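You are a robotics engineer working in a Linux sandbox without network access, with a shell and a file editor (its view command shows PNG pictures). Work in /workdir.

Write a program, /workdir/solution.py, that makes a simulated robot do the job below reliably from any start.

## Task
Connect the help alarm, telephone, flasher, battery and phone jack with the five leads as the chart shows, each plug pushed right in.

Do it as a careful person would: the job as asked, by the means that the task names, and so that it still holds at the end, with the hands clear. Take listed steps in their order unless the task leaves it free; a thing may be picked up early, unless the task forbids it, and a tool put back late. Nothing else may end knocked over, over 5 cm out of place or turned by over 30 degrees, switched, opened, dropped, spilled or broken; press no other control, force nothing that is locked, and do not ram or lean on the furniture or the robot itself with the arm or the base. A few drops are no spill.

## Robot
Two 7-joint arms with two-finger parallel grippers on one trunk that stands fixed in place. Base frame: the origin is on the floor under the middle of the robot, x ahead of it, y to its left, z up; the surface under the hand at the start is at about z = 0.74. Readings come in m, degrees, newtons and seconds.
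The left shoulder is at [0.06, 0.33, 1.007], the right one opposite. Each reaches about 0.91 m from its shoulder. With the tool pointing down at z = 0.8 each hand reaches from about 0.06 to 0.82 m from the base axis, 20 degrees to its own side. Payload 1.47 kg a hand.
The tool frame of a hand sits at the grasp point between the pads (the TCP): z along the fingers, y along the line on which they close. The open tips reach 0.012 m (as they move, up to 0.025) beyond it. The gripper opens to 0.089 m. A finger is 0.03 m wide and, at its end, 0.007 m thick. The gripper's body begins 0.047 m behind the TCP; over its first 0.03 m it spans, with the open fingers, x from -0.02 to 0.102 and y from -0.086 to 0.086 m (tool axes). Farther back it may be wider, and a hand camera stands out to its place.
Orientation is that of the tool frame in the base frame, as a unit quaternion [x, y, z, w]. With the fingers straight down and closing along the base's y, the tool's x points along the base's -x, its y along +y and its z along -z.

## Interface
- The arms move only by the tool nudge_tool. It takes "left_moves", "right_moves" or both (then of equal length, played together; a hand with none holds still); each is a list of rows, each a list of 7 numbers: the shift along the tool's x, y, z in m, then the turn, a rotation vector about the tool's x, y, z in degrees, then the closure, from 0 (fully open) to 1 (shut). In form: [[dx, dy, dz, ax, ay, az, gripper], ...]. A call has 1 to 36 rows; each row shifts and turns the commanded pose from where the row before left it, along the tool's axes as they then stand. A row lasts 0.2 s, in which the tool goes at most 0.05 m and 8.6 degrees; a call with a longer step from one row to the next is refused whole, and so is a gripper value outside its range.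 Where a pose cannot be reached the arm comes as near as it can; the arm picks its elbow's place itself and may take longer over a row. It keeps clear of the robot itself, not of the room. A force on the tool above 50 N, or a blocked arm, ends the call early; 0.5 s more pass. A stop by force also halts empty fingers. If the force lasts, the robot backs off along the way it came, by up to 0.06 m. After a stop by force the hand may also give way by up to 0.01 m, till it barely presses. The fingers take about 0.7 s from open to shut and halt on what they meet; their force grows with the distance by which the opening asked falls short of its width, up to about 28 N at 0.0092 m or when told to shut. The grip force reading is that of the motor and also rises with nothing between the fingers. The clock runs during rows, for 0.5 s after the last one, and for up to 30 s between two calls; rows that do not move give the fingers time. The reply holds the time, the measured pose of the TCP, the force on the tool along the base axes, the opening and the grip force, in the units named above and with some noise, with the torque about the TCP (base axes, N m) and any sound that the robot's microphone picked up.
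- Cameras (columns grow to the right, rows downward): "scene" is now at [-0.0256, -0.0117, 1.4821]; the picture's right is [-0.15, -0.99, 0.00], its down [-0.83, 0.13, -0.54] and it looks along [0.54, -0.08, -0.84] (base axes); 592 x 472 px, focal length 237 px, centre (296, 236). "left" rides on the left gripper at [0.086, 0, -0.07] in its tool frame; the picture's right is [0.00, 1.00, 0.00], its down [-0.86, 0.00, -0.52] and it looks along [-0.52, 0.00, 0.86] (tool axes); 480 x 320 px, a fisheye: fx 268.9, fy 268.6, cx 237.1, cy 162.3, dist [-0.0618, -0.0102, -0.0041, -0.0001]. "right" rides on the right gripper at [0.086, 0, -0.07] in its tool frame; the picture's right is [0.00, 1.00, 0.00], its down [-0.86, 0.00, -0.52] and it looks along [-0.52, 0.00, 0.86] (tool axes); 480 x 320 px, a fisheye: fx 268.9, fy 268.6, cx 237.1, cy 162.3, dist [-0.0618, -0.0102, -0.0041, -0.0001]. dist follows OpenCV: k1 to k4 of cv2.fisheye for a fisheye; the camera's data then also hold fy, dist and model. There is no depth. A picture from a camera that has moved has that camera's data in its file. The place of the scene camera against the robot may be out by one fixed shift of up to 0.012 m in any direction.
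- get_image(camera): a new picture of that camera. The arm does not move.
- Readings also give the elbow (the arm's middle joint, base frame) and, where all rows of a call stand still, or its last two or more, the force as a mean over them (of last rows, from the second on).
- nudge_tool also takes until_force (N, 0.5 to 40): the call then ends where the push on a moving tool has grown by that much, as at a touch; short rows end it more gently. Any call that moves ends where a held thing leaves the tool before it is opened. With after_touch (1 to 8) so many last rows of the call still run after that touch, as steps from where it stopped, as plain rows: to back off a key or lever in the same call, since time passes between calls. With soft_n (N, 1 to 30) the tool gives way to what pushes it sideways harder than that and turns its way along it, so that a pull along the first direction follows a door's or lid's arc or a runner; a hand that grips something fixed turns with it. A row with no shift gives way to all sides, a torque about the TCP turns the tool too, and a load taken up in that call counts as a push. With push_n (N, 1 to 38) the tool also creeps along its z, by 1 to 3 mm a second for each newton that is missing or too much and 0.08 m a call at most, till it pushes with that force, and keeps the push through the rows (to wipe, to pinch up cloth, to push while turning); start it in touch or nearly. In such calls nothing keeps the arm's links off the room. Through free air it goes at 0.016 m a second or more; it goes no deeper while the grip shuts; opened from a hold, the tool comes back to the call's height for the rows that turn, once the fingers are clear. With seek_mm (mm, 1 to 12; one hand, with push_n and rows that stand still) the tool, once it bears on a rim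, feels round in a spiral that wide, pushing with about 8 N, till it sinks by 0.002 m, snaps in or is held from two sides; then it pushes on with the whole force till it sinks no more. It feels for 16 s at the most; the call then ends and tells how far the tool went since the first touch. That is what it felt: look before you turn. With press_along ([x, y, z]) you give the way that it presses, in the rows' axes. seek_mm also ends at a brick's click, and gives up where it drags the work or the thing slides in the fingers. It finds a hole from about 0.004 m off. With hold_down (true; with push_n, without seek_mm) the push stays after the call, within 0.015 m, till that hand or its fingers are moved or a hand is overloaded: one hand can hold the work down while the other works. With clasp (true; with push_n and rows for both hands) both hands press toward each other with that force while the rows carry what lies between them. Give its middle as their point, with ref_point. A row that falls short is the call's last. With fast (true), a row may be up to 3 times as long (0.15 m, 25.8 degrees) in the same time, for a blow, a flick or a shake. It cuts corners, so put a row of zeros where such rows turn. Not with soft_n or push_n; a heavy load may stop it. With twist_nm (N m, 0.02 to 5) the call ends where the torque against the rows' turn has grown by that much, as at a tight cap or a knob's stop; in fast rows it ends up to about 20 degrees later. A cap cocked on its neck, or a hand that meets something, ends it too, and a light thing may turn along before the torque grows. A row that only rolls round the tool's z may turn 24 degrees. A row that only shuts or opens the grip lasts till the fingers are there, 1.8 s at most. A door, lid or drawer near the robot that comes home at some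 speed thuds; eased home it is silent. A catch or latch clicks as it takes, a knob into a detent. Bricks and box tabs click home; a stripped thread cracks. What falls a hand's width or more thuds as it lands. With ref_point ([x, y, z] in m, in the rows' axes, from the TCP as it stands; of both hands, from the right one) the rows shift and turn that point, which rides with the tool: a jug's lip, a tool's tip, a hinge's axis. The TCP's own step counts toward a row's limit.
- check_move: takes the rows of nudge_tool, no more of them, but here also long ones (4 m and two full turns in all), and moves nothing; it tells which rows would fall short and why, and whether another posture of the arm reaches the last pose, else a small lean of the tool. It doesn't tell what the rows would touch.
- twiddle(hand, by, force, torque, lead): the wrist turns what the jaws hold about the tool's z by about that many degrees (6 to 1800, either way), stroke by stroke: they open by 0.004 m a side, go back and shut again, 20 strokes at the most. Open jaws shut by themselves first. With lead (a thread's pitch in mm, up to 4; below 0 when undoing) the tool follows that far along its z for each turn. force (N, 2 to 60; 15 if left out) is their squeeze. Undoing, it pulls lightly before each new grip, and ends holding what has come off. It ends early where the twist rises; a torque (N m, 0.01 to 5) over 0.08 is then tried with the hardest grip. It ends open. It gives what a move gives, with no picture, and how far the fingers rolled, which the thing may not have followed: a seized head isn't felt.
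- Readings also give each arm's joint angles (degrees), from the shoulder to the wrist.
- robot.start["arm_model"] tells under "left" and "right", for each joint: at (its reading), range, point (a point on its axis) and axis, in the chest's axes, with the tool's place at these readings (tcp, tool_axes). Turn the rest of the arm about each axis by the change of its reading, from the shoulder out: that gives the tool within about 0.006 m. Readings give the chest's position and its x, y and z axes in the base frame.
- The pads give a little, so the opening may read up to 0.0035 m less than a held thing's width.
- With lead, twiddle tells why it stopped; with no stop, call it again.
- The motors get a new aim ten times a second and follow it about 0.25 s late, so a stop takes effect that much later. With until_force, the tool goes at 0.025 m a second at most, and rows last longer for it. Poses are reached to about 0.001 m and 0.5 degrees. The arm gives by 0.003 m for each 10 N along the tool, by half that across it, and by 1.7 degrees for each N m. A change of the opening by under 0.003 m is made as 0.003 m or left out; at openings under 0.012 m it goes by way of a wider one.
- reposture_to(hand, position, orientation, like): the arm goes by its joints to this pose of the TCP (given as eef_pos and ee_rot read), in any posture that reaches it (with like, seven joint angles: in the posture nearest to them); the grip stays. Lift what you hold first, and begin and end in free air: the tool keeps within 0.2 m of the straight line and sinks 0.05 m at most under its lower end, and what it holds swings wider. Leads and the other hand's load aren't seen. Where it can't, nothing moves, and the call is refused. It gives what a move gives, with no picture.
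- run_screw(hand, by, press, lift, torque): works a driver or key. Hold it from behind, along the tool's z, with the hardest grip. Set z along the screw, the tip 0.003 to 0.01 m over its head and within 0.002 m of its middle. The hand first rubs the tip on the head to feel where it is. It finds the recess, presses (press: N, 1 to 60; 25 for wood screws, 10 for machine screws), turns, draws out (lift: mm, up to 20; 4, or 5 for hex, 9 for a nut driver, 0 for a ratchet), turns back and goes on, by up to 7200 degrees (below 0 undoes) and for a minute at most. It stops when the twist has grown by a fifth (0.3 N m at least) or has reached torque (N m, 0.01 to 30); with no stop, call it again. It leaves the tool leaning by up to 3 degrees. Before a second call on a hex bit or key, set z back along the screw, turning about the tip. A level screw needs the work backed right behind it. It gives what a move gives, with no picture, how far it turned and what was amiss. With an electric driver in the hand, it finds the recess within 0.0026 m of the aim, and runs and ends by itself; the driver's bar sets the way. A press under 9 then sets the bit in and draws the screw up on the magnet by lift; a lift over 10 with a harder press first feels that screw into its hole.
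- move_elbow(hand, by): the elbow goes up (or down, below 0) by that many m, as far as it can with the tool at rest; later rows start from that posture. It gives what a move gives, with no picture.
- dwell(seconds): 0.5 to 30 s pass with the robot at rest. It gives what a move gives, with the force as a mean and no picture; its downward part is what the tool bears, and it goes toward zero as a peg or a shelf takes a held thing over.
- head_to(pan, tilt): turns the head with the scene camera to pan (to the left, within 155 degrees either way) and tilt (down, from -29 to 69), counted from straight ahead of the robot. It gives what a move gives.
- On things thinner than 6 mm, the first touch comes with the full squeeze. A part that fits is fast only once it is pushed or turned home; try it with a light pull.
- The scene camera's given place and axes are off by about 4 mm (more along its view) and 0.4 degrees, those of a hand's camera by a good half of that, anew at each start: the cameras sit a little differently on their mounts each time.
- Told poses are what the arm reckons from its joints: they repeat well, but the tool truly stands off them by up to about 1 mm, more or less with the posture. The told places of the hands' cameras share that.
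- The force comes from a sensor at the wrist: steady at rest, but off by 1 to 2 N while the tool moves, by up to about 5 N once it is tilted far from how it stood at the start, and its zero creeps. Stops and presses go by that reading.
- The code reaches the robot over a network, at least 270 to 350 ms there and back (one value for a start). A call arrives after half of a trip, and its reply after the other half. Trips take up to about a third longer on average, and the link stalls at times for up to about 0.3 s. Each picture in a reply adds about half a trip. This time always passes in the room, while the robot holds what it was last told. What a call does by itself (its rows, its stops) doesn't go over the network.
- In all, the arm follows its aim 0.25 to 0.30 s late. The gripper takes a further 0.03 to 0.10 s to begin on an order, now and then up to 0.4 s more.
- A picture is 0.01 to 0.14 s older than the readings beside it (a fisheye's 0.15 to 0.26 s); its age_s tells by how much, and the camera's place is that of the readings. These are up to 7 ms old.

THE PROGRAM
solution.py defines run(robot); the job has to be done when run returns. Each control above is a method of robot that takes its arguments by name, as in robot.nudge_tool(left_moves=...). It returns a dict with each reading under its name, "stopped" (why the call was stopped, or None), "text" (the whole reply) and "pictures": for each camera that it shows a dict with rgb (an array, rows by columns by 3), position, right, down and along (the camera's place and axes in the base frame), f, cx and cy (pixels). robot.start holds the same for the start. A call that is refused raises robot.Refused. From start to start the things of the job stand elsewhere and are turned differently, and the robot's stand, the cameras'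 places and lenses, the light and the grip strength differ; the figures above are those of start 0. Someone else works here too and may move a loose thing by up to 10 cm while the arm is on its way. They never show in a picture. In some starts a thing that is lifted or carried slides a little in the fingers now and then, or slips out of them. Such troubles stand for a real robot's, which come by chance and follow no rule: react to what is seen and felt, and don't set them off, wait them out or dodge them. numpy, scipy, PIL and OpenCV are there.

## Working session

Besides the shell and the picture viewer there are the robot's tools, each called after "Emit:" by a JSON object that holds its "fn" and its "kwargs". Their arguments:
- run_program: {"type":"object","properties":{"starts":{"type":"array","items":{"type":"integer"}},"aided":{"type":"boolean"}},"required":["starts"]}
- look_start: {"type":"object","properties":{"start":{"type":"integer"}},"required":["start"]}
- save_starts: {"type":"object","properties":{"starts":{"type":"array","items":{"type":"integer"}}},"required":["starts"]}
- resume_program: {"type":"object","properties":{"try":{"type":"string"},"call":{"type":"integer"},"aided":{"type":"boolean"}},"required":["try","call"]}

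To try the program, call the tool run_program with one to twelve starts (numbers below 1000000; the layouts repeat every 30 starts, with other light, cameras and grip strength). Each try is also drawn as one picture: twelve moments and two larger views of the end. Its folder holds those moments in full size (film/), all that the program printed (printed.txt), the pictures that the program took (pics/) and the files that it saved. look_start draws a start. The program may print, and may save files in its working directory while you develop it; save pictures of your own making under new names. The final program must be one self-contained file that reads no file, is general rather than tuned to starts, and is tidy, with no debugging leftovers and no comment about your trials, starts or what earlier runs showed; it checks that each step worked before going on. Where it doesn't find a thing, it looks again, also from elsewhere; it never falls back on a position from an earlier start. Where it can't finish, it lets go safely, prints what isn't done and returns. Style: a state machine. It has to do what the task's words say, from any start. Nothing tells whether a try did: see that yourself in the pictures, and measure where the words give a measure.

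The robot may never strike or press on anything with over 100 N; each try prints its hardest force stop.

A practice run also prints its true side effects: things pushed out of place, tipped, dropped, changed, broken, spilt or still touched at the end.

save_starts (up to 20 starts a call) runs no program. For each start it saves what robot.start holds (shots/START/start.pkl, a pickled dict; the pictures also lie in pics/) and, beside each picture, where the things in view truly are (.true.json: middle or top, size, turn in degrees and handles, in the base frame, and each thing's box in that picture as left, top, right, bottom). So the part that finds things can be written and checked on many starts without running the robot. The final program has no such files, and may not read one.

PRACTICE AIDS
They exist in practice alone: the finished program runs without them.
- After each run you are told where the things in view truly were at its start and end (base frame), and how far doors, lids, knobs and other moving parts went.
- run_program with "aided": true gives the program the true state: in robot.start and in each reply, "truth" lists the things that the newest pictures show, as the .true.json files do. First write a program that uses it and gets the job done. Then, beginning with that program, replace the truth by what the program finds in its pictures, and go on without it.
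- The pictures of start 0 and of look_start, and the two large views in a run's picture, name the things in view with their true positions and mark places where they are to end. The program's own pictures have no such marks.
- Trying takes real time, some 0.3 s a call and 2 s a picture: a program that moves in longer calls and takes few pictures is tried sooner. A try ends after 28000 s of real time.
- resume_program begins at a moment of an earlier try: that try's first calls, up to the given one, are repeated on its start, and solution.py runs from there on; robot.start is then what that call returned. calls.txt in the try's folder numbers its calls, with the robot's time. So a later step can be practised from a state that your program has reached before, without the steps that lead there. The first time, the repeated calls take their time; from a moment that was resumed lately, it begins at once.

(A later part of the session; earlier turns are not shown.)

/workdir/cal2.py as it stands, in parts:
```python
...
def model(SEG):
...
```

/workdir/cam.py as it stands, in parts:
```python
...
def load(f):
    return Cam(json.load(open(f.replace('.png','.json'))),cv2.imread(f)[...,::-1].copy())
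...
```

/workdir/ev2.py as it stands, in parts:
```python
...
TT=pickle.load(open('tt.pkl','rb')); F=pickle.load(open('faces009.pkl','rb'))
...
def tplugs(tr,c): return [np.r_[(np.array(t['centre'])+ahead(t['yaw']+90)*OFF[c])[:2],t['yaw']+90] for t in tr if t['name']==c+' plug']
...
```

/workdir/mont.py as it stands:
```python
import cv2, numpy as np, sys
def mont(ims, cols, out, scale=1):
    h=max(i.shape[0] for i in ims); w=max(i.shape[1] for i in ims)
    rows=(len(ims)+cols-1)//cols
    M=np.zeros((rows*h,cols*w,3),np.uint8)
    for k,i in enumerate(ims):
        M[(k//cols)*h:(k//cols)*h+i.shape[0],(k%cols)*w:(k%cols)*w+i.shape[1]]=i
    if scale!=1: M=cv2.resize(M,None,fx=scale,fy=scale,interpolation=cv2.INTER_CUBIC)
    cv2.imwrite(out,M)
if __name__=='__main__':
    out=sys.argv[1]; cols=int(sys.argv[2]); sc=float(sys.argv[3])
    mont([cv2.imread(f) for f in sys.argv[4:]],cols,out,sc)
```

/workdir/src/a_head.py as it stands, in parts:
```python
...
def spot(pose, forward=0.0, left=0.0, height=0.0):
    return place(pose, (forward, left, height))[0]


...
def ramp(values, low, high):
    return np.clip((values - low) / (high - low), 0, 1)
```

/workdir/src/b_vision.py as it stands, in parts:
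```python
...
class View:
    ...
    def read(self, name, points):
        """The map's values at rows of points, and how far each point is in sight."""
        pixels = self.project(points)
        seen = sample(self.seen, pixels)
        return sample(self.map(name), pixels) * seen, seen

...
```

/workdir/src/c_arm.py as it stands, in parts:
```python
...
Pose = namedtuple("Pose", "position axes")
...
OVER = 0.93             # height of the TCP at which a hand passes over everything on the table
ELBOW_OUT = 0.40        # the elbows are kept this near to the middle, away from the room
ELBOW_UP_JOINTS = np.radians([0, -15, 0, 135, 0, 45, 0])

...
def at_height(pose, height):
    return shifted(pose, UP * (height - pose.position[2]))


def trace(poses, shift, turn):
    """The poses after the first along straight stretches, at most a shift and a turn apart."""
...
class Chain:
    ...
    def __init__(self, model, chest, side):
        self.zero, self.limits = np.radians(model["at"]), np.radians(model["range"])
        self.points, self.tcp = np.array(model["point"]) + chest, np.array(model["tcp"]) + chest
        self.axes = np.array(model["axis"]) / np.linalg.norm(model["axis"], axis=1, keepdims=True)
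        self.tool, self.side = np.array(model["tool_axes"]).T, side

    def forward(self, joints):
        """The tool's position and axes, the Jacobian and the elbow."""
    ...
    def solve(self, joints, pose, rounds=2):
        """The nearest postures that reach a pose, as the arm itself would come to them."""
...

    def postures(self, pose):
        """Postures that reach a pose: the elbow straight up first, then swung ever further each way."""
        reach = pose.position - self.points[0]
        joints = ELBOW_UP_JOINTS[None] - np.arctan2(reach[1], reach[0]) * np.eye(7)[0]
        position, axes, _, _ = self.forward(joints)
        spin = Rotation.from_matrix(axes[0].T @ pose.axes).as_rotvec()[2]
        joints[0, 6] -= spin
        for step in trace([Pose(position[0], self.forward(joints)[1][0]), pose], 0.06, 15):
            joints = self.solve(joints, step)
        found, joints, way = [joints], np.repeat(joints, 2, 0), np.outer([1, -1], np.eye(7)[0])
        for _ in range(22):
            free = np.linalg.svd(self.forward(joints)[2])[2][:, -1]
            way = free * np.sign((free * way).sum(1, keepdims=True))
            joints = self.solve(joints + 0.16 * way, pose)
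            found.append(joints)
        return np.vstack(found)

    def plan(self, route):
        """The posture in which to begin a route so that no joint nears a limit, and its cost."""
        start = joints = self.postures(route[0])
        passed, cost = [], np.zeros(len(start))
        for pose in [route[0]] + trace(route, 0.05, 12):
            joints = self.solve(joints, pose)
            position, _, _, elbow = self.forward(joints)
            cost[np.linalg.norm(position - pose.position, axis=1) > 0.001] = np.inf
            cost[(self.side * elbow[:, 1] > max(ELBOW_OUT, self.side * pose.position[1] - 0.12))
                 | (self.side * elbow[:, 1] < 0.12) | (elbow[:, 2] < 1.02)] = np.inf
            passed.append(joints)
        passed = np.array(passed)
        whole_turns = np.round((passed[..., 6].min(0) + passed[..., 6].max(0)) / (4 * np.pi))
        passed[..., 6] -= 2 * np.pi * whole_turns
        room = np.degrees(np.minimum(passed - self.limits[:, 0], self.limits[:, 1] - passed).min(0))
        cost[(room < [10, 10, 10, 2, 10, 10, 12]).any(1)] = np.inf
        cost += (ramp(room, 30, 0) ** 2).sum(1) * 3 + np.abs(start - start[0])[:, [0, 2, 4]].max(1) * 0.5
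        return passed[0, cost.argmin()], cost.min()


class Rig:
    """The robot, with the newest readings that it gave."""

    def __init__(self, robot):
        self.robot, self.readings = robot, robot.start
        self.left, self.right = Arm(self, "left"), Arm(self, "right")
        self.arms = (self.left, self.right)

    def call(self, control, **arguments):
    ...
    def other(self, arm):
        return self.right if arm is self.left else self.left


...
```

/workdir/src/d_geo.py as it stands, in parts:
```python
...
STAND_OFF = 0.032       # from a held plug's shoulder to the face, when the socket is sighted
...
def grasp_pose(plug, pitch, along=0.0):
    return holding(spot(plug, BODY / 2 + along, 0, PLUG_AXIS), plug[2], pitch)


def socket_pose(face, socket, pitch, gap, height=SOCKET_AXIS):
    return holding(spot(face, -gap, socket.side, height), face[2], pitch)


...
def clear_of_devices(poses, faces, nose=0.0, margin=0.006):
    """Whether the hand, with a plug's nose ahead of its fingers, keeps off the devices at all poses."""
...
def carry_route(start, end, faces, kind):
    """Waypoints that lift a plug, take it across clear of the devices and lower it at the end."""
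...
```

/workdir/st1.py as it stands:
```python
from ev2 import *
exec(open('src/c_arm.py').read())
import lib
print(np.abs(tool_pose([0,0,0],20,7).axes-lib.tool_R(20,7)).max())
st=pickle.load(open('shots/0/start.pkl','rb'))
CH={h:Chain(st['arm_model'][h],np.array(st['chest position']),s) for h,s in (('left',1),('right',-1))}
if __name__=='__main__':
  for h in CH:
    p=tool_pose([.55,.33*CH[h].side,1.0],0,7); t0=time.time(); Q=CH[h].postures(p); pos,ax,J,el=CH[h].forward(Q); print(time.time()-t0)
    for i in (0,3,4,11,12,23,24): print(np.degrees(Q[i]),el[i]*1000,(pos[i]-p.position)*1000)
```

```bash
cd /workdir && python3 - <<'E'
s=open('src/c_arm.py').read()
old=s[s.index('    def plan(self, route):'):s.index('class Rig:')]
new='''    def plan(self, route):
        """The posture in which to begin a route so that no joint nears a limit, and its cost."""
        start = joints = self.postures(route[0])
        passed, cost = [], np.zeros(len(start))
        for pose in [route[0]] + trace(route, 0.05, 12):
            joints = self.solve(joints, pose)
            position, _, _, elbow = self.forward(joints)
            out = self.side * elbow[:, 1]
            cost[np.linalg.norm(position - pose.position, axis=1) > 0.001] = np.inf
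            cost[(out > max(self.elbow_out, self.side * pose.position[1] - 0.12))
                 | (out < ELBOW_IN) | (elbow[:, 2] < 1.02)] = np.inf
            passed.append(joints)
        passed = np.array(passed)
        whole_turns = np.round((passed[..., 6].min(0) + passed[..., 6].max(0)) / (4 * np.pi))
        passed[..., 6] -= 2 * np.pi * whole_turns
        room = np.degrees(np.minimum(passed - self.limits[:, 0], self.limits[:, 1] - passed).min(0))
        cost[(room < [10, 10, 10, 10, 10, 10, 12]).any(1)] = np.inf
        cost += (ramp(room, 30, 0) ** 2).sum(1) * 3 + np.abs(start - start[0])[:, [0, 2, 4]].max(1) * 0.5
        return passed[0, cost.argmin()], cost.min()


'''
s=s.replace(old,new).replace('ELBOW_OUT = 0.40        # the elbows are kept this near to the middle, away from the room','ELBOW_IN = 0.13         # the elbows are kept this far from the middle, and no further than this,\nELBOW_OUT = {1: 0.40, -1: 0.52}     # on the left because of the wall')
s=s.replace('self.tool, self.side = np.array(model["tool_axes"]).T, side','self.tool, self.side, self.elbow_out = np.array(model["tool_axes"]).T, side, ELBOW_OUT[side]')
open('src/c_arm.py','w').write(s)
E
cat > st2.py <<'E'
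from st1 import *
exec(open('src/d_geo.py').read())
t0=time.time()
def job(h,p,f,face,so):
    g=grasp_pose(p,7); cr=carry_route(g,socket_pose(face,so,7,STAND_OFF),f,so.kind)
    if cr is None or not clear_of_devices([g],f): return 'dv'
    q,cost=CH[h].plan([at_height(g,0.96),g,*cr,socket_pose(face,so,7,0)])
    return (h[0]+'%d'%min(9,cost*2)) if cost<99 else '--'
for s,f in F.items():
    line=f'{s} {f["help alarm"]*[1000,1000,1]}'
    for c,socks in CHART.items():
        line+='| '+c[:3]+' '
        for dv,lab in socks:
            so=DEVICES[dv].sockets[lab]; face=f[dv]
            line+='['+''.join(job(h,np.r_[spot(face,-.1,so.side)[:2],face[2]],f,face,so) for h in CH)+'] '
            for p in sorted(tplugs(TT[s%30][c+' plug'],c),key=lambda p:-p[1]):
                line+=''.join(job(h,p,f,face,so) for h in CH)+' '
    print(line)
print(time.time()-t0)
E
python3 st2.py
```

```text
2.220446049250313e-16
31 [549.5258  21.638    5.4   ]| red [l0r0] l0r0 l0r0 [l0r1] l0r0 l0r0 | bla [--r1] --r1 --r1 [--r1] --r2 --r1 | blu [l0r0] l4-- l1-- [l0r0] l4-- l1-- | gre [l0r0] l0r0 l0r0 [----] ---- ---- | yel [l0r0] ---- ---- [--r1] --r1 --r1 
32 [513.1236 138.0203   4.08  ]| red [l0r0] --r0 l0r0 [l0r0] --r0 l0r0 | bla [l0r1] l0r0 l0r0 [--r1] --r1 --r1 | blu [l0r0] ---- ---- [----] ---- l3-- | gre [l0r0] l1r0 l0r0 [l0--] ---- ---- | yel [l0r0] l0-- l0-- [l0r1] l0-- l0-- 
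33 [666.2365  27.0762 -12.7   ]| red [l0r0] l0r0 l0r0 [l0r0] l0r0 l0r0 | bla [--r0] --r0 --r0 [--r1] --r0 --r0 | blu [l1r0] ---- ---- [l1--] l1-- l1-- | gre [l1--] l3-- l1-- [l0--] l2-- ---- | yel [l0r0] l0r0 --r0 [--r1] --r0 --r1 
34 [660.4835   5.504   -7.12  ]| red [l0r0] l0r0 l0r0 [l0r0] l0r0 l0r0 | bla [--r1] --r0 --r1 [--r1] --r0 --r1 | blu [l0r0] ---- ---- [l0--] ---- ---- | gre [l0r0] l1r0 l0r0 [l1--] ---- ---- | yel [l0r0] l0r0 --r0 [--r1] --r0 --r0 
35 [643.9275  26.2274   9.72  ]| red [l0r0] l0r0 l0r0 [l0r1] l0r0 l0r0 | bla [--r1] --r0 --r1 [--r1] --r1 --r1 | blu [l0r0] ---- ---- [l2--] l1-- l1-- | gre [l0r0] l0r0 l0r0 [l1--] ---- ---- | yel [l0r0] ---- ---- [--r1] --r1 --r1 
36 [580.3719  43.42     0.12  ]| red [l0r0] l0r0 l0r0 [l0r0] l0r0 l0r0 | bla [l0r1] l0r1 l0r1 [--r1] --r1 --r1 | blu [l0r0] ---- l1r0 [l1--] l2-- l2-- | gre [l0r0] --r0 l0r0 [l1--] l2-- ---- | yel [l0r0] ---- ---- [--r2] --r1 ---- 
41 [558.0099 -59.4147   2.92  ]| red [l0r1] l0r0 l0r1 [--r1] --r1 --r1 | bla [--r1] --r1 --r1 [--r1] --r1 --r0 | blu [l0r0] l0-- l0r0 [l0r0] l0-- l0r0 | gre [l0r0] l0r0 l0r0 [l1--] ---- ---- | yel [l0r0] l0-- ---- [--r1] --r2 ---- 
49 [674.9299  31.4699  -9.5   ]| red [l0r0] l2r0 l1r0 [l0r0] l2r0 l1r0 | bla [--r0] --r0 --r0 [--r1] --r0 --r0 | blu [l0r0] ---- ---- [l1--] l1-- l1-- | gre [l1--] ---- ---- [l0--] l0-- l1-- | yel [l0r0] l0r0 l0r0 [--r1] --r0 --r0 
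51 [683.2599   3.3603 -11.58  ]| red [l0r0] l0r0 l0r0 [--r0] --r0 --r0 | bla [--r0] --r0 --r1 [--r1] --r0 --r1 | blu [l0r0] ---- ---- [l1--] l1-- l1-- | gre [l1--] l2-- l0-- [l0--] l2-- ---- | yel [l0r0] --r0 --r0 [--r1] --r0 --r0 
56 [571.9922 -80.1059  -2.08  ]| red [l0r0] l0r1 l0r1 [--r2] --r2 --r1 | bla [--r1] --r1 ---- [--r1] --r1 --r3 | blu [l0r0] l0r0 l0r0 [l1r0] l0r0 l0r0 | gre [l0r0] l0r0 l0r0 [l1--] ---- ---- | yel [l0r0] --r1 --r1 [--r1] ---- --r1 
57 [589.7544 212.6568  18.08  ]| red [l0r0] l0-- l0r0 [l0r0] l0-- l0r0 | bla [l0r0] --r0 l1r0 [--r1] --r0 --r0 | blu [l0--] ---- ---- [l1--] ---- l2-- | gre [l0--] l1-- l0-- [l0--] ---- ---- | yel [l0r0] l0-- l0-- [l0r1] l0r2 l0r1 
58 [702.4152  47.4549  16.8   ]| red [l0r0] l0r0 l0r0 [--r1] --r0 --r0 | bla [--r1] --r0 --r1 [--r0] --r2 --r3 | blu [l0r0] l0-- l0-- [l0--] l0-- l0-- | gre [l0r0] l0-- l0r0 [l1--] ---- l2-- | yel [l0r0] --r0 --r0 [--r1] --r2 --r2 
25.148069381713867
```

```bash
cd /workdir && cat > st6.py <<'E'
from st1 import *
exec(open('src/d_geo.py').read())
for s,dv in ((31,'phone jack'),(32,'telephone')):
    f=F[s]; face=f[dv]; so=DEVICES[dv].sockets['LINE']; print(face*[1000,1000,1])
    g=grasp_pose(np.r_[spot(face,-.1,so.side)[:2],face[2]],7); S=socket_pose(face,so,7,0); C=CH['left']
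    Q=C.postures(S); route=[S,g,at_height(g,.85),at_height(g,.96)]
    out=[]
    for a,b in zip(route[:1]+route,route):
        for p in trace([a,b],.02,5): Q=C.solve(Q,p)
        out.append((Q,C.forward(Q)[3]))
    for i in (43,39,35,31,27,23,19,15,11,7,0,8,16):
        print(i,' | '.join('%s %s'%(np.degrees(q[i])[[0,1,3,6]].round(),(e[i][1:]*1000).round()) for q,e in out))
E
python3 st6.py
```

```text
2.220446049250313e-16
[505.0354 386.8035   8.16  ]
43 [  78.   69.  137. -231.] [  74. 1113.] | [  92.   69.  154. -234.] [  55. 1112.] | [  97.   69.  152. -229.] [  58. 1126.] | [  97.   68.  143. -226.] [  66. 1143.]
39 [  77.   56.  137. -229.] [ 102. 1166.] | [  91.   55.  154. -233.] [  87. 1172.] | [ 101.   58.  153. -226.] [  85. 1177.] | [ 103.   61.  144. -221.] [  86. 1177.]
35 [  76.   45.  138. -225.] [ 138. 1210.] | [  90.   42.  155. -230.] [ 132. 1224.] | [ 105.   48.  154. -221.] [ 118. 1216.] | [ 109.   55.  145. -217.] [ 108. 1203.]
31 [  73.   34.  139. -220.] [ 179. 1243.] | [  89.   28.  156. -224.] [ 188. 1263.] | [ 110.   41.  155. -217.] [ 149. 1243.] | [ 114.   50.  146. -213.] [ 128. 1222.]
27 [  69.   25.  141. -213.] [ 219. 1266.] | [  88.   17.  158. -215.] [ 242. 1286.] | [ 115.   35.  156. -212.] [ 177. 1261.] | [ 118.   46.  146. -210.] [ 147. 1235.]
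23 [  63.   18.  142. -205.] [ 254. 1279.] | [  90.    9.  160. -201.] [ 285. 1297.] | [ 121.   30.  157. -207.] [ 204. 1275.] | [ 124.   43.  147. -206.] [ 168. 1248.]
19 [  54.   13.  143. -198.] [ 281. 1286.] | [  69.   -4.  161. -168.] [ 356. 1300.] | [  43.  -29.  157. -151.] [ 440. 1279.] | [  41.  -42.  147. -152.] [ 466. 1251.]
15 [  43.   10.  144. -192.] [ 301. 1290.] | [  48.   -2.  162. -174.] [ 344. 1301.] | [  37.  -25.  158. -156.] [ 417. 1287.] | [  35.  -39.  147. -156.] [ 443. 1261.]
11 [  31.    8.  144. -187.] [ 314. 1291.] | [  33.   -1.  162. -176.] [ 340. 1301.] | [  26.  -22.  158. -162.] [ 389. 1295.] | [  25.  -35.  148. -162.] [ 410. 1273.]
7 [  18.    7.  144. -184.] [ 325. 1292.] | [  19.   -1.  162. -177.] [ 339. 1301.] | [  15.  -20.  159. -168.] [ 365. 1299.] | [  15.  -33.  148. -167.] [ 378. 1280.]
0 [  -7.    6.  144. -179.] [ 341. 1292.] | [  -7.   -1.  162. -178.] [ 336. 1301.] | [  -7.  -18.  159. -179.] [ 325. 1302.] | [  -7.  -31.  148. -179.] [ 317. 1286.]
8 [ -33.    7.  144. -173.] [ 357. 1292.] | [ -33.   -1.  162. -180.] [ 333. 1301.] | [ -29.  -20.  159. -189.] [ 284. 1299.] | [ -29.  -33.  148. -190.] [ 257. 1280.]
16 [ -57.   10.  144. -166.] [ 381. 1290.] | [ -62.   -2.  162. -182.] [ 328. 1301.] | [ -50.  -25.  158. -201.] [ 234. 1287.] | [ -49.  -39.  147. -201.] [ 196. 1262.]
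[477.6462 346.6171   7.36  ]
43 [  88.   49.  144. -223.] [ 110. 1199.] | [ 105.   48.  160. -225.] [ 107. 1204.] | [ 117.   55.  159. -217.] [ 104. 1190.] | [ 118.   61.  149. -213.] [ 100. 1179.]
39 [  88.   37.  145. -218.] [ 152. 1238.] | [ 106.   35.  161. -222.] [ 156. 1249.] | [ 122.   49.  160. -213.] [ 132. 1219.] | [ 123.   57.  150. -209.] [ 120. 1197.]
35 [  86.   27.  146. -211.] [ 195. 1265.] | [ 108.   23.  162. -215.] [ 206. 1278.] | [ 126.   44.  161. -209.] [ 154. 1237.] | [ 127.   54.  150. -206.] [ 136. 1210.]
31 [  84.   18.  148. -203.] [ 235. 1282.] | [ 113.   16.  164. -207.] [ 243. 1291.] | [ 129.   40.  161. -206.] [ 173. 1249.] | [ 130.   52.  151. -204.] [ 150. 1219.]
27 [  81.   12.  149. -193.] [ 270. 1292.] | [ 119.   12.  165. -200.] [ 265. 1297.] | [ 133.   37.  162. -203.] [ 191. 1259.] | [ 134.   50.  151. -201.] [ 165. 1228.]
23 [  74.    7.  150. -185.] [ 298. 1296.] | [ 127.   10.  166. -193.] [ 283. 1300.] | [ 139.   34.  163. -199.] [ 213. 1270.] | [ 139.   47.  151. -198.] [ 185. 1238.]
19 [  63.    4.  150. -179.] [ 313. 1298.] | [  51.   -9.  166. -149.] [ 375. 1300.] | [  42.  -34.  162. -144.] [ 448. 1270.] | [  42.  -47.  151. -147.] [ 476. 1238.]
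15 [  50.    3.  150. -177.] [ 321. 1298.] | [  42.   -8.  166. -154.] [ 363. 1302.] | [  35.  -31.  163. -149.] [ 425. 1279.] | [  36.  -44.  152. -150.] [ 453. 1248.]
11 [  37.    2.  150. -175.] [ 325. 1298.] | [  32.   -7.  167. -158.] [ 353. 1303.] | [  27.  -29.  164. -154.] [ 401. 1286.] | [  28.  -42.  152. -155.] [ 425. 1257.]
7 [  24.    2.  150. -174.] [ 328. 1298.] | [  21.   -6.  167. -162.] [ 345. 1304.] | [  19.  -27.  164. -160.] [ 376. 1291.] | [  19.  -40.  153. -161.] [ 394. 1265.]
0 [  -2.    2.  150. -173.] [ 332. 1298.] | [  -2.   -6.  167. -170.] [ 330. 1304.] | [  -1.  -25.  165. -172.] [ 329. 1294.] | [  -0.  -38.  153. -172.] [ 329. 1270.]
8 [ -28.    2.  150. -171.] [ 337. 1298.] | [ -24.   -6.  167. -178.] [ 314. 1303.] | [ -19.  -27.  164. -184.] [ 282. 1290.] | [ -20.  -40.  153. -184.] [ 264. 1264.]
16 [ -54.    3.  150. -169.] [ 344. 1298.] | [ -45.   -8.  167. -188.] [ 295. 1302.] | [ -35.  -31.  163. -195.] [ 234. 1278.] | [ -36.  -44.  152. -194.] [ 207. 1248.]
```

```bash
cd /workdir && ls runs; ls runs/008*; for r in 006 007 008; do ls runs/$r*/*.py 2>/dev/null; done; sed -n '/^def run/,$p' runs/008*/solution.py 2>/dev/null | head -120
```

```text
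003_start0
004_start0
005_start0
006_start0
007_start0
008_start0
009_start31
009_start32
009_start33
009_start34
009_start35
009_start36
009_start41
009_start49
009_start51
009_start56
009_start57
009_start58
calls.txt
film
film.png
log.pkl
pics
printed.txt
solution.py
runs/006_start0/solution.py
runs/007_start0/solution.py
runs/008_start0/solution.py
def run(robot):
    b=B(robot)
    b.move('left',[0.42,0.2,0.95],tool_R(15,10))
    job(b,'right',(0.532,-0.074),18,0.013,0.010,(0.5865,-0.1067),7,'red plug','alarm',cycles=(1.0,))
    b.move('right',[0.42,-0.2,0.95],tool_R(-10,10))
    job(b,'left',(0.450,0.115),8,0.0115,0.013,(0.5620,0.1818),12,'blue plug','tele',cycles=(0.9,))
    b.save()
```

```bash
cd /workdir && python3 - <<'E'
import pickle,glob,numpy as np
L=pickle.load(open(glob.glob('runs/008*')[0]+'/log.pkl','rb'))
print(len(L))
for n,k,r in L:
    if 'snap' in r['text']: print(n,k); print(r['text']); print([x for x in r]); break
for d in sorted(glob.glob('runs/00*')):
    try: L=pickle.load(open(d+'/log.pkl','rb'))
    except Exception: continue
    for n,k,r in L:
        if n=='check_move': print(d,r); break
    for n,k,r in L:
        if r.get('stopped'): print(d,n,{a:b for a,b in k.items() if 'moves' not in a},r['stopped']); break
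E
```

```text
85
nudge_tool {'left_moves': [[-0.00097042370293148, 0.00029443731124456597, 0.0003020422295331142, 0.0, 0.0, 0.0, 1.0], [0, 0, 0, 0, 0, 0, 1], [0, 0, 0, 0, 0, 0, 1]]}
t: 99.0
left_eef_pos: [0.5389, 0.1773, 0.7971]
left_ee_rot: [-0.103, 0.993, 0.005, 0.062]
left_contact_force: [-9.4, -0.7, 7.2]
left_mean force: [-9.69, -0.66, 7.3]
left_wrist_torque: [0.05, -0.04, 0.03]
left_width: 0.0149
left_finger_force: 27.9
left_joint angles: [20.9, 18.0, -2.5, 126.8, -5.6, 29.2, -144.9]
left_elbow: [0.1922, 0.282, 1.2688]
right_eef_pos: [0.4198, -0.2003, 0.9502]
right_ee_rot: [0.087, 0.992, -0.006, 0.088]
right_contact_force: [0.3, 0.0, 0.2]
right_mean force: [0.13, 0.23, 0.07]
right_wrist_torque: [-0.01, 0.05, 0.01]
right_width: 0.0265
right_finger_force: 0.1
right_joint angles: [35.4, -22.5, -12.3, 143.8, -13.2, 50.4, -138.6]
right_elbow: [0.014, -0.3758, 1.297]
left joints allow a turn about the tool's z of: [70.0, -360.0]
chest position: [-0.0002, -0.0001, 1.0071]
chest axes: [[1.0, 0.0, 0.0003], [0.0, 1.0, 0.0001], [-0.0003, -0.0001, 1.0]]
head pan, tilt: [-8.8, 57.0]
heard: snap
['stopped', 'text', 't', 'left_eef_pos', 'left_ee_rot', 'left_contact_force', 'left_mean force', 'left_wrist_torque', 'left_width', 'left_finger_force', 'left_joint angles', 'left_elbow', 'right_eef_pos', 'right_ee_rot', 'right_contact_force', 'right_mean force', 'right_wrist_torque', 'right_width', 'right_finger_force', 'right_joint angles', 'right_elbow', "left joints allow a turn about the tool's z of", 'chest position', 'chest axes', 'head pan, tilt', 'heard', 'truth', 'pictures']
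runs/003_start0 {'stopped': None, 'text': 'every row is in reach', 'every row is in reach': '', 'truth': [{'name': 'grey lead', 'centre': [0.36, 0.093, 0.744], 'corners': [[0.312, 0.039, 0.743], [0.469, 0.069, 0.746], [0.444, 0.166, 0.746], [0.287, 0.109, 0.746]], 'top_z': 0.746}, {'name': 'grey plug', 'centre': [0.466, 0.172, 0.746], 'size': [0.015, 0.013, 0.049], 'yaw': -75.0, 'tilt': 90, 'foot_top_z': [0.74, 0.753]}, {'name': 'grey plug', 'centre': [0.491, 0.075, 0.746], 'size': [0.015, 0.013, 0.049], 'yaw': -75.0, 'tilt': 90, 'foot_top_z': [0.74, 0.753]}, {'name': 'blue lead', 'centre': [0.322, 0.147, 0.743], 'corners': [[0.269, 0.097, 0.742], [0.427, 0.112, 0.746], [0.414, 0.211, 0.746], [0.251, 0.17, 0.742]], 'top_z': 0.746}, {'name': 'blue plug', 'centre': [0.436, 0.214, 0.746], 'size': [0.015, 0.013, 0.049], 'yaw': -82.0, 'tilt': 90, 'foot_top_z': [0.74, 0.753]}, {'name': 'blue plug', 'centre': [0.45, 0.115, 0.746], 'size': [0.015, 0.013, 0.049], 'yaw': -82.0, 'tilt': 90, 'foot_top_z': [0.74, 0.753]}, {'name': 'yellow lead', 'centre': [0.4, -0.333, 0.743], 'corners': [[0.482, -0.409, 0.746], [0.51, -0.313, 0.746], [0.354, -0.276, 0.742], [0.327, -0.352, 0.742]], 'top_z': 0.746}, {'name': 'yellow plug', 'centre': [0.532, -0.319, 0.746], 'size': [0.013, 0.013, 0.05], 'yaw': -106.0, 'tilt': 90, 'foot_top_z': [0.74, 0.753]}, {'name': 'yellow plug', 'centre': [0.504, -0.415, 0.746], 'size': [0.013, 0.013, 0.05], 'yaw': -106.0, 'tilt': 90, 'foot_top_z': [0.74, 0.753]}, {'name': 'red lead', 'centre': [0.404, -0.056, 0.743], 'corners': [[0.348, -0.105, 0.742], [0.513, -0.08, 0.746], [0.488, 0.019, 0.746], [0.341, -0.022, 0.742]], 'top_z': 0.746}, {'name': 'red plug', 'centre': [0.508, 0.024, 0.746], 'size': [0.013, 0.013, 0.046], 'yaw': -76.0, 'tilt': 90, 'foot_top_z': [0.74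, 0.753]}, {'name': 'red plug', 'centre': [0.532, -0.074, 0.746], 'size': [0.013, 0.013, 0.046], 'yaw': -72.0, 'tilt': 90, 'foot_top_z': [0.74, 0.753]}, {'name': 'black lead', 'centre': [0.379, -0.169, 0.744], 'corners': [[0.35, -0.237, 0.742], [0.489, -0.144, 0.746], [0.421, -0.066, 0.746], [0.304, -0.181, 0.743]], 'top_z': 0.746}, {'name': 'black plug', 'centre': [0.438, -0.053, 0.746], 'size': [0.013, 0.013, 0.046], 'yaw': -52.0, 'tilt': 90, 'foot_top_z': [0.74, 0.753]}, {'name': 'black plug', 'centre': [0.506, -0.131, 0.746], 'size': [0.013, 0.013, 0.046], 'yaw': -51.0, 'tilt': 90, 'foot_top_z': [0.74, 0.753]}, {'name': 'help alarm unit', 'centre': [0.642, -0.022, 0.785], 'size': [0.22, 0.13, 0.089], 'yaw': -83.0, 'tilt': 0, 'foot_top_z': [0.74, 0.829]}], 'pictures': {}}
runs/005_start0 nudge_tool {} stopped in row 2 (left hand): the arm was blocked (forearm on something outside); the commanded pose is now the measured one
```

```bash
cd /workdir && sed -n '/^def job/,/^def run/p' runs/008*/solution.py; cut -c1-200 runs/008*/printed.txt | head -100; ls runs/008*/pics
```

```text
def job(b,h,c,yaw,front,nose,S,syaw,name,dev,dz=0.029,cycles=(0,),P=7,gap=0.003):
    z0=0.7677 if P==7 else 0.7661; ff=0.0181 if P==7 else 0.015
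    p=np.array([*c,z0])+fwd(yaw)*(front-gap-ff)
    b.move(h,p+UP*0.05,tool_R(yaw,P),g=0.65)
    b.move(h,p,step=0.01,still=2,tag='down')
    b.grip(h,1); z0=b.pose(h)[0][2]
    b.by(h,UP*0.03,step=0.01,still=2)
    t=np.array([*S,z0+dz])-fwd(syaw)*(ff+gap+nose)
    b.move(h,t-fwd(syaw)*0.03,tool_R(syaw,P),step=0.02,still=2); b.pic(h)
    b.move(h,t-fwd(syaw)*0.003,still=2)
    b.by(h,t-fwd(syaw)*0.003-b.pose(h)[0],still=2); b.pic(h); b.truth(name)
    A=np.array([fwd(syaw),lft(syaw),UP])
    for ratio in cycles:
      corr=np.zeros(3)
      for i in range(32):
        rows=b.rows(h,b.cmd[h][0]+fwd(syaw)*0.001+corr,b.cmd[h][1])+[[0]*6+[1]]*2
        b.cmd[h]=(b.cmd[h][0]+fwd(syaw)*0.001+corr,b.cmd[h][1])
        r=b.call('nudge_tool',**{h+'_moves':rows})
        d=1e3*A@(np.array(r[h+'_eef_pos'])-t); F=A@np.array(r[h+'_mean force']); e=1e3*A@(b.cmd[h][0]-np.array(r[h+'_eef_pos']))
        print('     d %.1f %.1f %.1f  F %.1f %.1f %.1f  e %.1f %.1f %.1f'%(*d,*F,*e))
        want=max(0,(-F[0]-1)*ratio) if -F[0]>3 else 0
        corr=(lft(syaw)*F[1]*0.00015+UP*np.clip((F[2]-want)*0.00025,-0.0015,0.001)) if abs(F[0])>1 else np.zeros(3)
        if F[0]<-27 or d[0]>nose*1e3+8: break
      b.pic(h); b.truth(name); b.truth(dev)
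    b.move(h,b.pose(h)[0],still=2)
    b.grip(h,0.7)
    b.by(h,UP*0.04,step=0.01); b.by(h,-fwd(syaw)*0.03,still=2); b.pic(h); b.truth(name)
def run(robot):
1  cmd [0.42 0.2  0.95] got [0.4196, 0.2005, 0.9504] F [-0.3, 0.0, -0.1] T [0.01, -0.04, 0.0] w 0.0888 0.0 t 1.7
2  cmd [ 0.5243 -0.0765  0.8177] got [0.5244, -0.0777, 0.8181] F [0.0, 0.2, 0.1] T [-0.03, 0.01, -0.01] w 0.0308 0.1 t 5.3
3 down cmd [ 0.5243 -0.0765  0.7677] got [0.5243, -0.0766, 0.767] F [0.13, 0.03, 0.02] T [0.0, -0.01, 0.01] w 0.0308 0.0 t 8.5
4 grip cmd [ 0.5243 -0.0765  0.7677] got [0.5242, -0.0762, 0.7674] F [0.02, 0.25, 0.4] T [0.02, 0.01, 0.0] w 0.0127 27.9 t 10.1
5  cmd [ 0.5243 -0.0765  0.7977] got [0.5241, -0.0765, 0.7971] F [-0.05, 0.11, -0.15] T [-0.02, 0.02, 0.0] w 0.0127 28.2 t 12.1
6  cmd [ 0.5259 -0.1141  0.7964] got [0.5254, -0.1139, 0.796] F [0.11, -0.01, -0.13] T [-0.04, 0.02, 0.0] w 0.0127 27.4 t 13.7
8  cmd [ 0.5527 -0.1109  0.7964] got [0.5523, -0.1108, 0.7959] F [0.31, 0.05, -0.1] T [0.01, 0.01, 0.0] w 0.0127 28.2 t 15.5
9  cmd [ 0.553  -0.1109  0.7969] got [0.5532, -0.111, 0.797] F [-0.04, 0.07, -0.11] T [-0.01, 0.0, 0.0] w 0.0127 28.0 t 16.9
    red plug [0.508, 0.024, 0.746] -76.0 90
    red plug [0.562, -0.11, 0.776] -83.0 90
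     d -1.6 -0.3 0.6  F -0.0 0.1 -0.1  e -0.1 0.2 -0.1
     d -0.3 0.3 0.5  F -0.0 0.2 -0.1  e -0.4 -0.4 -0.0
     d 0.1 -1.4 0.0  F -0.3 -0.3 0.0  e 0.3 1.3 0.5
     d 1.3 -0.9 0.0  F -0.9 -1.1 0.3  e 0.1 0.8 0.5
     d 1.7 -0.8 0.0  F -2.6 -2.5 0.9  e 0.7 0.7 0.5
     d 2.0 -1.0 0.2  F -3.1 -2.6 1.1  e 1.4 0.5 0.5
     d 2.5 -0.8 0.0  F -4.2 -2.5 1.7  e 1.9 -0.0 0.5
     d 3.0 -1.0 0.0  F -5.6 -1.4 2.2  e 2.4 -0.3 0.1
     d 3.3 -1.0 0.2  F -7.1 -1.4 4.0  e 3.1 -0.4 -0.7
     d 3.6 -1.1 0.3  F -9.5 -1.5 5.4  e 3.8 -0.6 -1.3
     d 3.7 -1.1 0.1  F -10.7 -1.7 6.9  e 4.7 -0.8 -1.9
     d 5.2 -0.9 -0.1  F -12.2 -1.8 8.7  e 4.1 -1.3 -2.4
     d 5.5 -0.8 -0.5  F -13.2 -1.7 9.3  e 4.8 -1.6 -2.6
     d 5.6 -0.8 -0.8  F -15.3 -1.8 10.5  e 5.7 -1.9 -3.0
     d 6.0 -0.9 -1.5  F -17.5 -2.0 12.4  e 6.3 -2.0 -3.2
     d 6.3 -0.9 -3.3  F -16.7 -1.6 11.0  e 7.0 -2.3 -2.5
     d 7.2 -0.9 -5.2  F -17.9 -1.6 10.4  e 7.1 -2.6 -1.8
     d 7.5 -1.0 -6.1  F -18.1 -1.7 10.4  e 7.8 -2.7 -2.4
     d 8.1 -1.1 -7.6  F -19.2 -0.8 10.9  e 8.3 -2.8 -2.4
     d 10.1 -1.1 -10.1  F -18.3 -1.4 10.7  e 7.2 -3.0 -1.4
     d 10.4 -0.9 -11.0  F -19.0 -1.0 11.6  e 7.9 -3.4 -2.0
     d 11.0 -1.4 -12.2  F -19.5 -1.1 12.1  e 8.4 -3.1 -2.3
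     d 11.8 -1.2 -13.8  F -20.4 -0.9 12.0  e 8.5 -3.4 -2.2
     d 14.5 -1.5 -17.1  F -16.2 -0.2 8.2  e 6.8 -3.2 -0.4
     d 15.5 -1.5 -18.4  F -14.6 -0.1 6.7  e 6.8 -3.2 -0.6
     d 19.1 -3.2 -21.4  F -10.5 -0.4 4.2  e 4.2 -1.6 0.9
    red plug [0.508, 0.024, 0.747] -76.0 90
    red plug [0.577, -0.111, 0.761] -78.0 132
    help alarm unit [0.646, -0.021, 0.785] -81.0 0
38  cmd [ 0.575  -0.1113  0.775 ] got [0.5747, -0.1112, 0.7746] F [-0.5, -1.14, -0.38] T [-0.05, 0.13, -0.03] w 0.0127 27.9 t 55.8
39 grip cmd [ 0.575  -0.1113  0.775 ] got [0.5746, -0.1112, 0.7746] F [-0.11, -0.04, 0.03] T [-0.02, 0.0, 0.0] w 0.0265 0.0 t 57.4
40  cmd [ 0.575  -0.1113  0.815 ] got [0.5749, -0.1115, 0.8151] F [-0.1, 0.1, 0.2] T [-0.02, -0.02, 0.0] w 0.0265 0.2 t 59.2
41  cmd [ 0.5452 -0.115   0.815 ] got [0.5449, -0.1149, 0.8151] F [-0.36, 0.09, 0.14] T [-0.05, -0.02, 0.0] w 0.0265 0.0 t 60.6
    red plug [0.508, 0.024, 0.747] -76.0 90
    red plug [0.57, -0.109, 0.748] -85.0 100
43  cmd [ 0.42 -0.2   0.95] got [0.4199, -0.2005, 0.9499] F [0.1, 0.0, -0.1] T [-0.02, 0.01, 0.0] w 0.0265 0.1 t 63.0
44  cmd [0.4405 0.1137 0.8177] got [0.4402, 0.1138, 0.818] F [0.0, -0.3, 0.2] T [0.03, 0.01, 0.0] w 0.0308 0.1 t 64.7
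45 down cmd [0.4405 0.1137 0.7677] got [0.4405, 0.1133, 0.768] F [-0.07, -0.38, 0.15] T [0.05, 0.0, 0.0] w 0.0308 0.1 t 67.1
46 grip cmd [0.4405 0.1137 0.7677] got [0.4406, 0.1133, 0.7681] F [0.07, -0.33, 0.36] T [0.04, 0.03, 0.0] w 0.0149 27.9 t 68.7
47  cmd [0.4405 0.1137 0.7977] got [0.4407, 0.1132, 0.7974] F [-0.27, -0.3, -0.3] T [0.04, -0.03, 0.0] w 0.0149 27.0 t 70.7
48  cmd [0.4993 0.1685 0.7971] got [0.4993, 0.1686, 0.7972] F [0.13, 0.09, -0.13] T [0.02, 0.01, 0.0] w 0.0149 28.1 t 72.9
50  cmd [0.5257 0.1741 0.7971] got [0.5251, 0.1741, 0.7964] F [0.42, -0.37, 0.23] T [0.06, 0.03, 0.01] w 0.0149 27.5 t 74.7
51  cmd [0.5263 0.1741 0.7978] got [0.526, 0.1738, 0.7974] F [0.16, -0.24, 0.29] T [0.05, 0.04, 0.01] w 0.0149 28.3 t 76.1
    blue plug [0.436, 0.215, 0.746] -87.0 90
    blue plug [0.536, 0.175, 0.776] -78.0 90
     d -1.6 0.0 0.2  F -0.0 -0.2 0.5  e 0.2 -0.2 0.5
     d -0.5 -0.1 0.0  F -0.3 -0.4 0.3  e 0.1 -0.0 0.7
     d 0.4 0.2 0.1  F -1.0 0.6 0.6  e 0.2 -0.3 0.6
     d 0.7 0.2 0.1  F -2.0 1.4 0.8  e 0.9 -0.4 0.6
     d 2.1 0.1 0.3  F -2.8 0.2 -1.0  e 0.5 0.0 0.6
     d 2.8 0.3 0.2  F -4.0 1.6 0.7  e 0.8 -0.2 0.5
     d 3.7 0.2 0.2  F -4.1 0.5 0.6  e 0.9 0.1 -0.0
     d 5.0 0.5 0.0  F -4.4 0.8 2.1  e 0.6 -0.1 -0.4
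     d 5.3 0.4 0.2  F -5.5 1.0 2.9  e 1.3 0.1 -0.8
     d 5.5 0.5 0.3  F -6.4 1.1 3.4  e 2.1 0.2 -1.2
     d 6.4 0.3 0.1  F -8.1 2.1 5.9  e 2.2 0.6 -1.4
     d 6.9 0.4 0.1  F -9.2 1.5 6.1  e 2.7 0.8 -1.5
     d 6.9 0.4 0.1  F -9.9 1.6 6.5  e 3.7 1.0 -1.8
     d 8.5 0.4 0.3  F -9.9 0.8 6.2  e 3.1 1.2 -2.4
     d 8.6 0.3 0.2  F -11.2 2.0 8.5  e 4.0 1.4 -2.8
  TEXT ['heard: snap']
     d 10.6 0.4 0.0  F -9.6 1.4 7.3  e 3.0 1.6 -2.8
     d 10.8 0.5 0.1  F -11.4 1.3 8.2  e 3.8 1.8 -3.0
     d 11.7 0.5 0.1  F -11.9 1.7 8.7  e 3.9 2.0 -3.3
     d 11.8 0.4 0.1  F -14.7 1.5 11.2  e 4.8 2.2 -3.6
     d 11.8 0.4 0.1  F -16.7 2.3 12.2  e 5.8 2.5 -3.9
     d 11.8 0.4 0.1  F -17.0 1.2 12.1  e 6.8 2.8 -4.3
     d 11.9 0.3 0.0  F -19.7 2.4 14.8  e 7.7 3.1 -4.8
     d 12.0 0.3 -0.1  F -21.9 2.2 15.6  e 8.6 3.5 -5.2
     d 12.2 0.3 -0.4  F -24.4 2.3 17.9  e 9.4 3.9 -5.7
     d 12.6 0.1 -0.8  F -25.5 2.5 19.0  e 10.0 4.4 -6.1
     d 13.1 0.1 -1.1  F -27.0 2.4 20.2  e 10.5 4.8 -6.6
     d 13.3 0.2 -1.5  F -27.5 1.2 20.1  e 11.3 5.0 -7.0
    blue plug [0.437, 0.215, 0.746] -89.0 90
    blue plug [0.549, 0.179, 0.775] -78.0 92
    big button telephone [0.634, 0.197, 0.795] -78.0 0
81  cmd [0.5416 0.1777 0.7956] got [0.5414, 0.1775, 0.7953] F [-0.91, 0.11, -0.08] T [-0.07, 0.36, 0.06] w 0.0151 28.1 t 116.2
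82 grip cmd [0.5416 0.1777 0.7956] got [0.5416, 0.1775, 0.7955] F [-0.12, -0.1, 0.07] T [0.02, -0.03, 0.0] w 0.0267 0.1 t 117.8
83  cmd [0.5416 0.1777 0.8356] got [0.5418, 0.1774, 0.8352] F [0.1, -0.1, 0.4] T [0.01, 0.04, 0.0] w 0.0267 0.1 t 119.7
84  cmd [0.5123 0.1715 0.8356] got [0.5129, 0.1712, 0.8353] F [-0.31, -0.24, 0.25] T [0.04, 0.03, 0.01] w 0.0267 0.0 t 121.1
    blue plug [0.437, 0.215, 0.746] -89.0 90
    blue plug [0.549, 0.179, 0.775] -78.0 92
000_left.json
000_left.png
000_right.json
000_right.png
000_scene.json
000_scene.png
009_right.json
009_right.png
012_right.json
012_right.png
046_right.json
046_right.png
052_right.json
052_right.png
061_left.json
061_left.png
065_left.json
065_left.png
099_left.json
099_left.png
106_left.json
106_left.png
```

```bash
cd /workdir && P=runs/008_start0/pics; python3 mont.py v/m.png 3 1 $P/009_right.png $P/012_right.png $P/052_right.png $P/061_left.png $P/065_left.png $P/106_left.png
```

```text
(no output)
```

View /workdir/v/m.png

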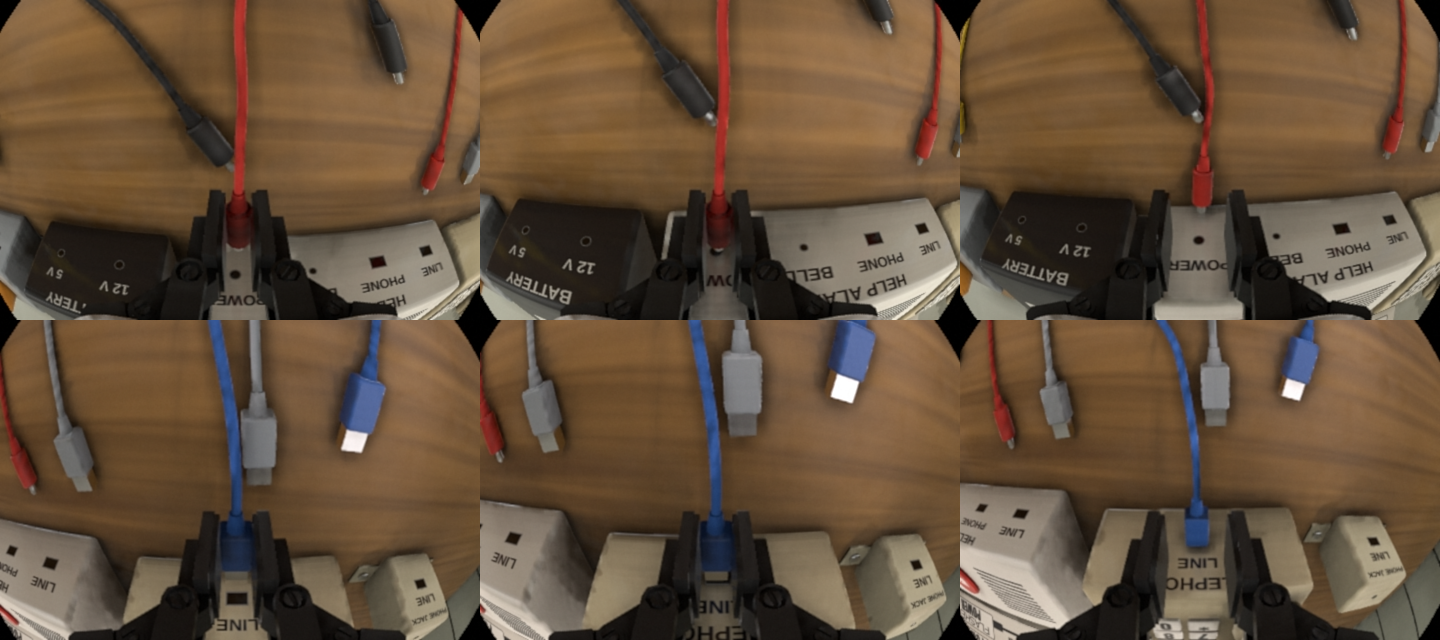

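```bash
cd /workdir && df -h . | tail -1 && python3 - <<'E'
s=open('src/c_arm.py').read()
old=s[s.index('    def postures(self, pose):'):s.index('class Rig:')]
new='''    def postures(self, pose):
        """Postures that reach a pose, in order from the elbow swung one way to the other."""
        reach = pose.position - self.points[0]
        joints = ELBOW_UP_JOINTS[None] - np.arctan2(reach[1], reach[0]) * np.eye(7)[0]
        position, axes, _, _ = self.forward(joints)
        joints[0, 6] -= Rotation.from_matrix(axes[0].T @ pose.axes).as_rotvec()[2]
        for step in trace([Pose(position[0], self.forward(joints)[1][0]), pose], 0.06, 15):
            joints = self.solve(joints, step)
        found, joints, way = [joints[0]], np.repeat(joints, 2, 0), np.outer([1, -1], np.eye(7)[0])
        for _ in range(20):
            free = np.linalg.svd(self.forward(joints)[2])[2][:, -1]
            way = free * np.sign((free * way).sum(1, keepdims=True))
            joints = self.solve(joints + 0.16 * way, pose)
            found = [joints[0], *found, joints[1]]
        return np.array(found)

    def follow(self, joints, route):
        """The joint angles passed on a route from each posture, and whether the arm can go that way."""
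        passed, able = [], np.ones(len(joints), bool)
        for pose in [route[0]] + trace(route, 0.04, 12):
            joints = self.solve(joints, pose)
            position, _, _, elbow = self.forward(joints)
            out, hand_out = self.side * elbow[:, 1], self.side * pose.position[1]
            able &= (np.linalg.norm(position - pose.position, axis=1) < 0.001) & (elbow[:, 2] > 1.02) \\
                & (ELBOW_IN < out) & (out < max(ELBOW_OUT[self.side], hand_out - 0.12))
            passed.append(joints)
        return np.array(passed), able

    def room(self, passed):
        """How many degrees each joint keeps from its limits."""
        return np.degrees(np.minimum(passed - self.limits[:, 0], self.limits[:, 1] - passed).min(0))

    def plan(self, route):
        """The posture in which to begin a route so that no joint nears a limit, and its cost."""
        passed, able = self.follow(self.postures(route[-1]), route[::-1])
        able[1:-1] &= able[:-2] & able[2:]
        passed[..., 6] -= 2 * np.pi * np.round((passed[..., 6].min(0) + passed[..., 6].max(0)) / (4 * np.pi))
        room = self.room(passed)
        cost = 3 * (ramp(room, 30, 0) ** 2).sum(1) + np.abs(np.linspace(-1, 1, len(able)))
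        cost[~able | (room < JOINT_ROOM).any(1)] = np.inf
        return passed[-1, cost.argmin()], cost.min()


'''
s=s.replace(old,new)
s=s.replace('self.tool, self.side, self.elbow_out = np.array(model["tool_axes"]).T, side, ELBOW_OUT[side]','self.tool, self.side = np.array(model["tool_axes"]).T, side')
a=s.index('ELBOW_IN ='); b=s.index('ELBOW_UP_JOINTS')
s=s[:a]+'''ELBOW_IN = 0.11         # an elbow stays this far from the middle
ELBOW_OUT = {1: 0.41, -1: 0.52}     # and this near to it; there is a wall on the left
JOINT_ROOM = np.array([10, 10, 10, 5, 10, 10, 13])      # degrees kept from each joint's limits
'''+s[b:]
open('src/c_arm.py','w').write(s)
E
python3 st2.py
```

```text
/dev/vda        252G  1.7G   80G   3% /
2.220446049250313e-16
31 [549.5258  21.638    5.4   ]| red [l0r0] l0r0 l0r0 [l0r0] l0r0 l0r0 | bla [--r1] --r1 --r1 [--r1] --r2 --r1 | blu [l0r0] ---- l1r0 [l0r0] ---- l1r0 | gre [l0r0] l0r0 l0r0 [l1--] ---- ---- | yel [l0r0] ---- ---- [--r1] --r1 --r1 
32 [513.1236 138.0203   4.08  ]| red [l0r0] --r0 l0r0 [l0r0] --r0 l0r0 | bla [l0r0] l0r0 l0r0 [--r2] --r1 --r1 | blu [l0r0] ---- ---- [l3--] ---- l4-- | gre [l0r0] l1r0 l0r0 [l0--] ---- ---- | yel [l0r0] l0-- l0-- [l0r1] l0r3 l0-- 
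33 [666.2365  27.0762 -12.7   ]| red [l0r0] l0r0 l0r0 [l0r0] l0r0 l0r0 | bla [--r0] --r0 --r0 [--r1] --r0 --r0 | blu [l0r0] ---- ---- [l1--] l0-- l1-- | gre [l1--] l2-- l0-- [l0--] l1-- ---- | yel [l0r0] l0r0 l0r1 [--r1] --r0 --r1 
34 [660.4835   5.504   -7.12  ]| red [l0r0] l0r0 l0r0 [l0r0] l0r0 l0r0 | bla [--r0] --r0 --r0 [--r1] --r1 --r1 | blu [l0r0] ---- ---- [l0--] ---- ---- | gre [l0r0] l1r0 l0r0 [l1--] ---- ---- | yel [l0r0] l0r0 l0r0 [--r1] --r1 --r1 
35 [643.9275  26.2274   9.72  ]| red [l0r0] l0r0 l0r0 [l0r0] l0r0 l0r0 | bla [--r1] --r0 --r0 [--r1] --r1 --r1 | blu [l0r0] ---- ---- [----] l1-- l1-- | gre [l0r0] l0r0 l0r0 [l1--] ---- ---- | yel [l0r0] --r2 ---- [--r1] --r1 --r1 
36 [580.3719  43.42     0.12  ]| red [l0r0] l0r0 l0r0 [l0r0] l0r0 l0r0 | bla [l0r0] l0r0 l0r1 [--r1] --r1 --r1 | blu [l0r0] ---- l1r0 [l1--] l2-- ---- | gre [l0r0] --r0 l0r0 [l1--] l2-- ---- | yel [l0r0] l0-- ---- [--r1] --r2 ---- 
41 [558.0099 -59.4147   2.92  ]| red [l0r0] l0r0 l0r0 [--r1] --r0 --r1 | bla [--r1] ---- ---- [--r1] --r1 --r0 | blu [l0r0] l0-- l0r0 [l0r0] l0-- l0r0 | gre [l0r0] l0r0 l0r0 [l1--] ---- ---- | yel [l0r0] l0-- ---- [--r1] --r2 ---- 
49 [674.9299  31.4699  -9.5   ]| red [l0r0] l1r0 l0r0 [l0r0] l1r0 l0r0 | bla [--r0] --r0 --r0 [--r1] --r0 --r0 | blu [l0r0] ---- ---- [l1--] l1-- l1-- | gre [l0--] ---- ---- [l0--] l0-- l0-- | yel [l0r0] l0r0 l0r0 [--r1] --r0 --r0 
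51 [683.2599   3.3603 -11.58  ]| red [l0r0] l0r0 l0r0 [--r0] --r0 --r0 | bla [--r0] --r0 --r0 [--r1] --r1 --r1 | blu [l0r0] ---- ---- [l1--] l1-- l1-- | gre [l0r0] l2-- l0-- [l0--] l2-- ---- | yel [l0r0] --r0 --r0 [--r1] --r0 --r0 
56 [571.9922 -80.1059  -2.08  ]| red [l0r0] l0r0 l0r0 [--r3] --r1 --r1 | bla [--r1] --r2 ---- [--r1] --r1 --r1 | blu [l0r0] l0r0 l0r0 [l1r0] l0r0 l0r0 | gre [l0r0] l0r0 l0r0 [l1--] ---- ---- | yel [l0r0] --r1 ---- [--r1] ---- --r1 
57 [589.7544 212.6568  18.08  ]| red [l0r0] l0-- l0r0 [l0r0] l0-- l0r0 | bla [l0r0] --r0 l1r0 [--r1] --r0 --r0 | blu [l0--] ---- ---- [l1--] ---- ---- | gre [l0--] l1-- l0-- [l0--] ---- ---- | yel [l0r0] l0r0 l0r0 [l0r0] l0r0 l0r1 
58 [702.4152  47.4549  16.8   ]| red [l0r0] l0r0 l0r0 [--r0] --r0 --r0 | bla [--r1] --r1 --r1 [--r0] --r3 --r3 | blu [l0r0] l0-- l0-- [l0--] l0-- l0-- | gre [l0r0] l0-- l0r0 [l1--] ---- ---- | yel [l0r0] --r0 --r0 [--r1] --r2 --r2 
26.179365396499634
```

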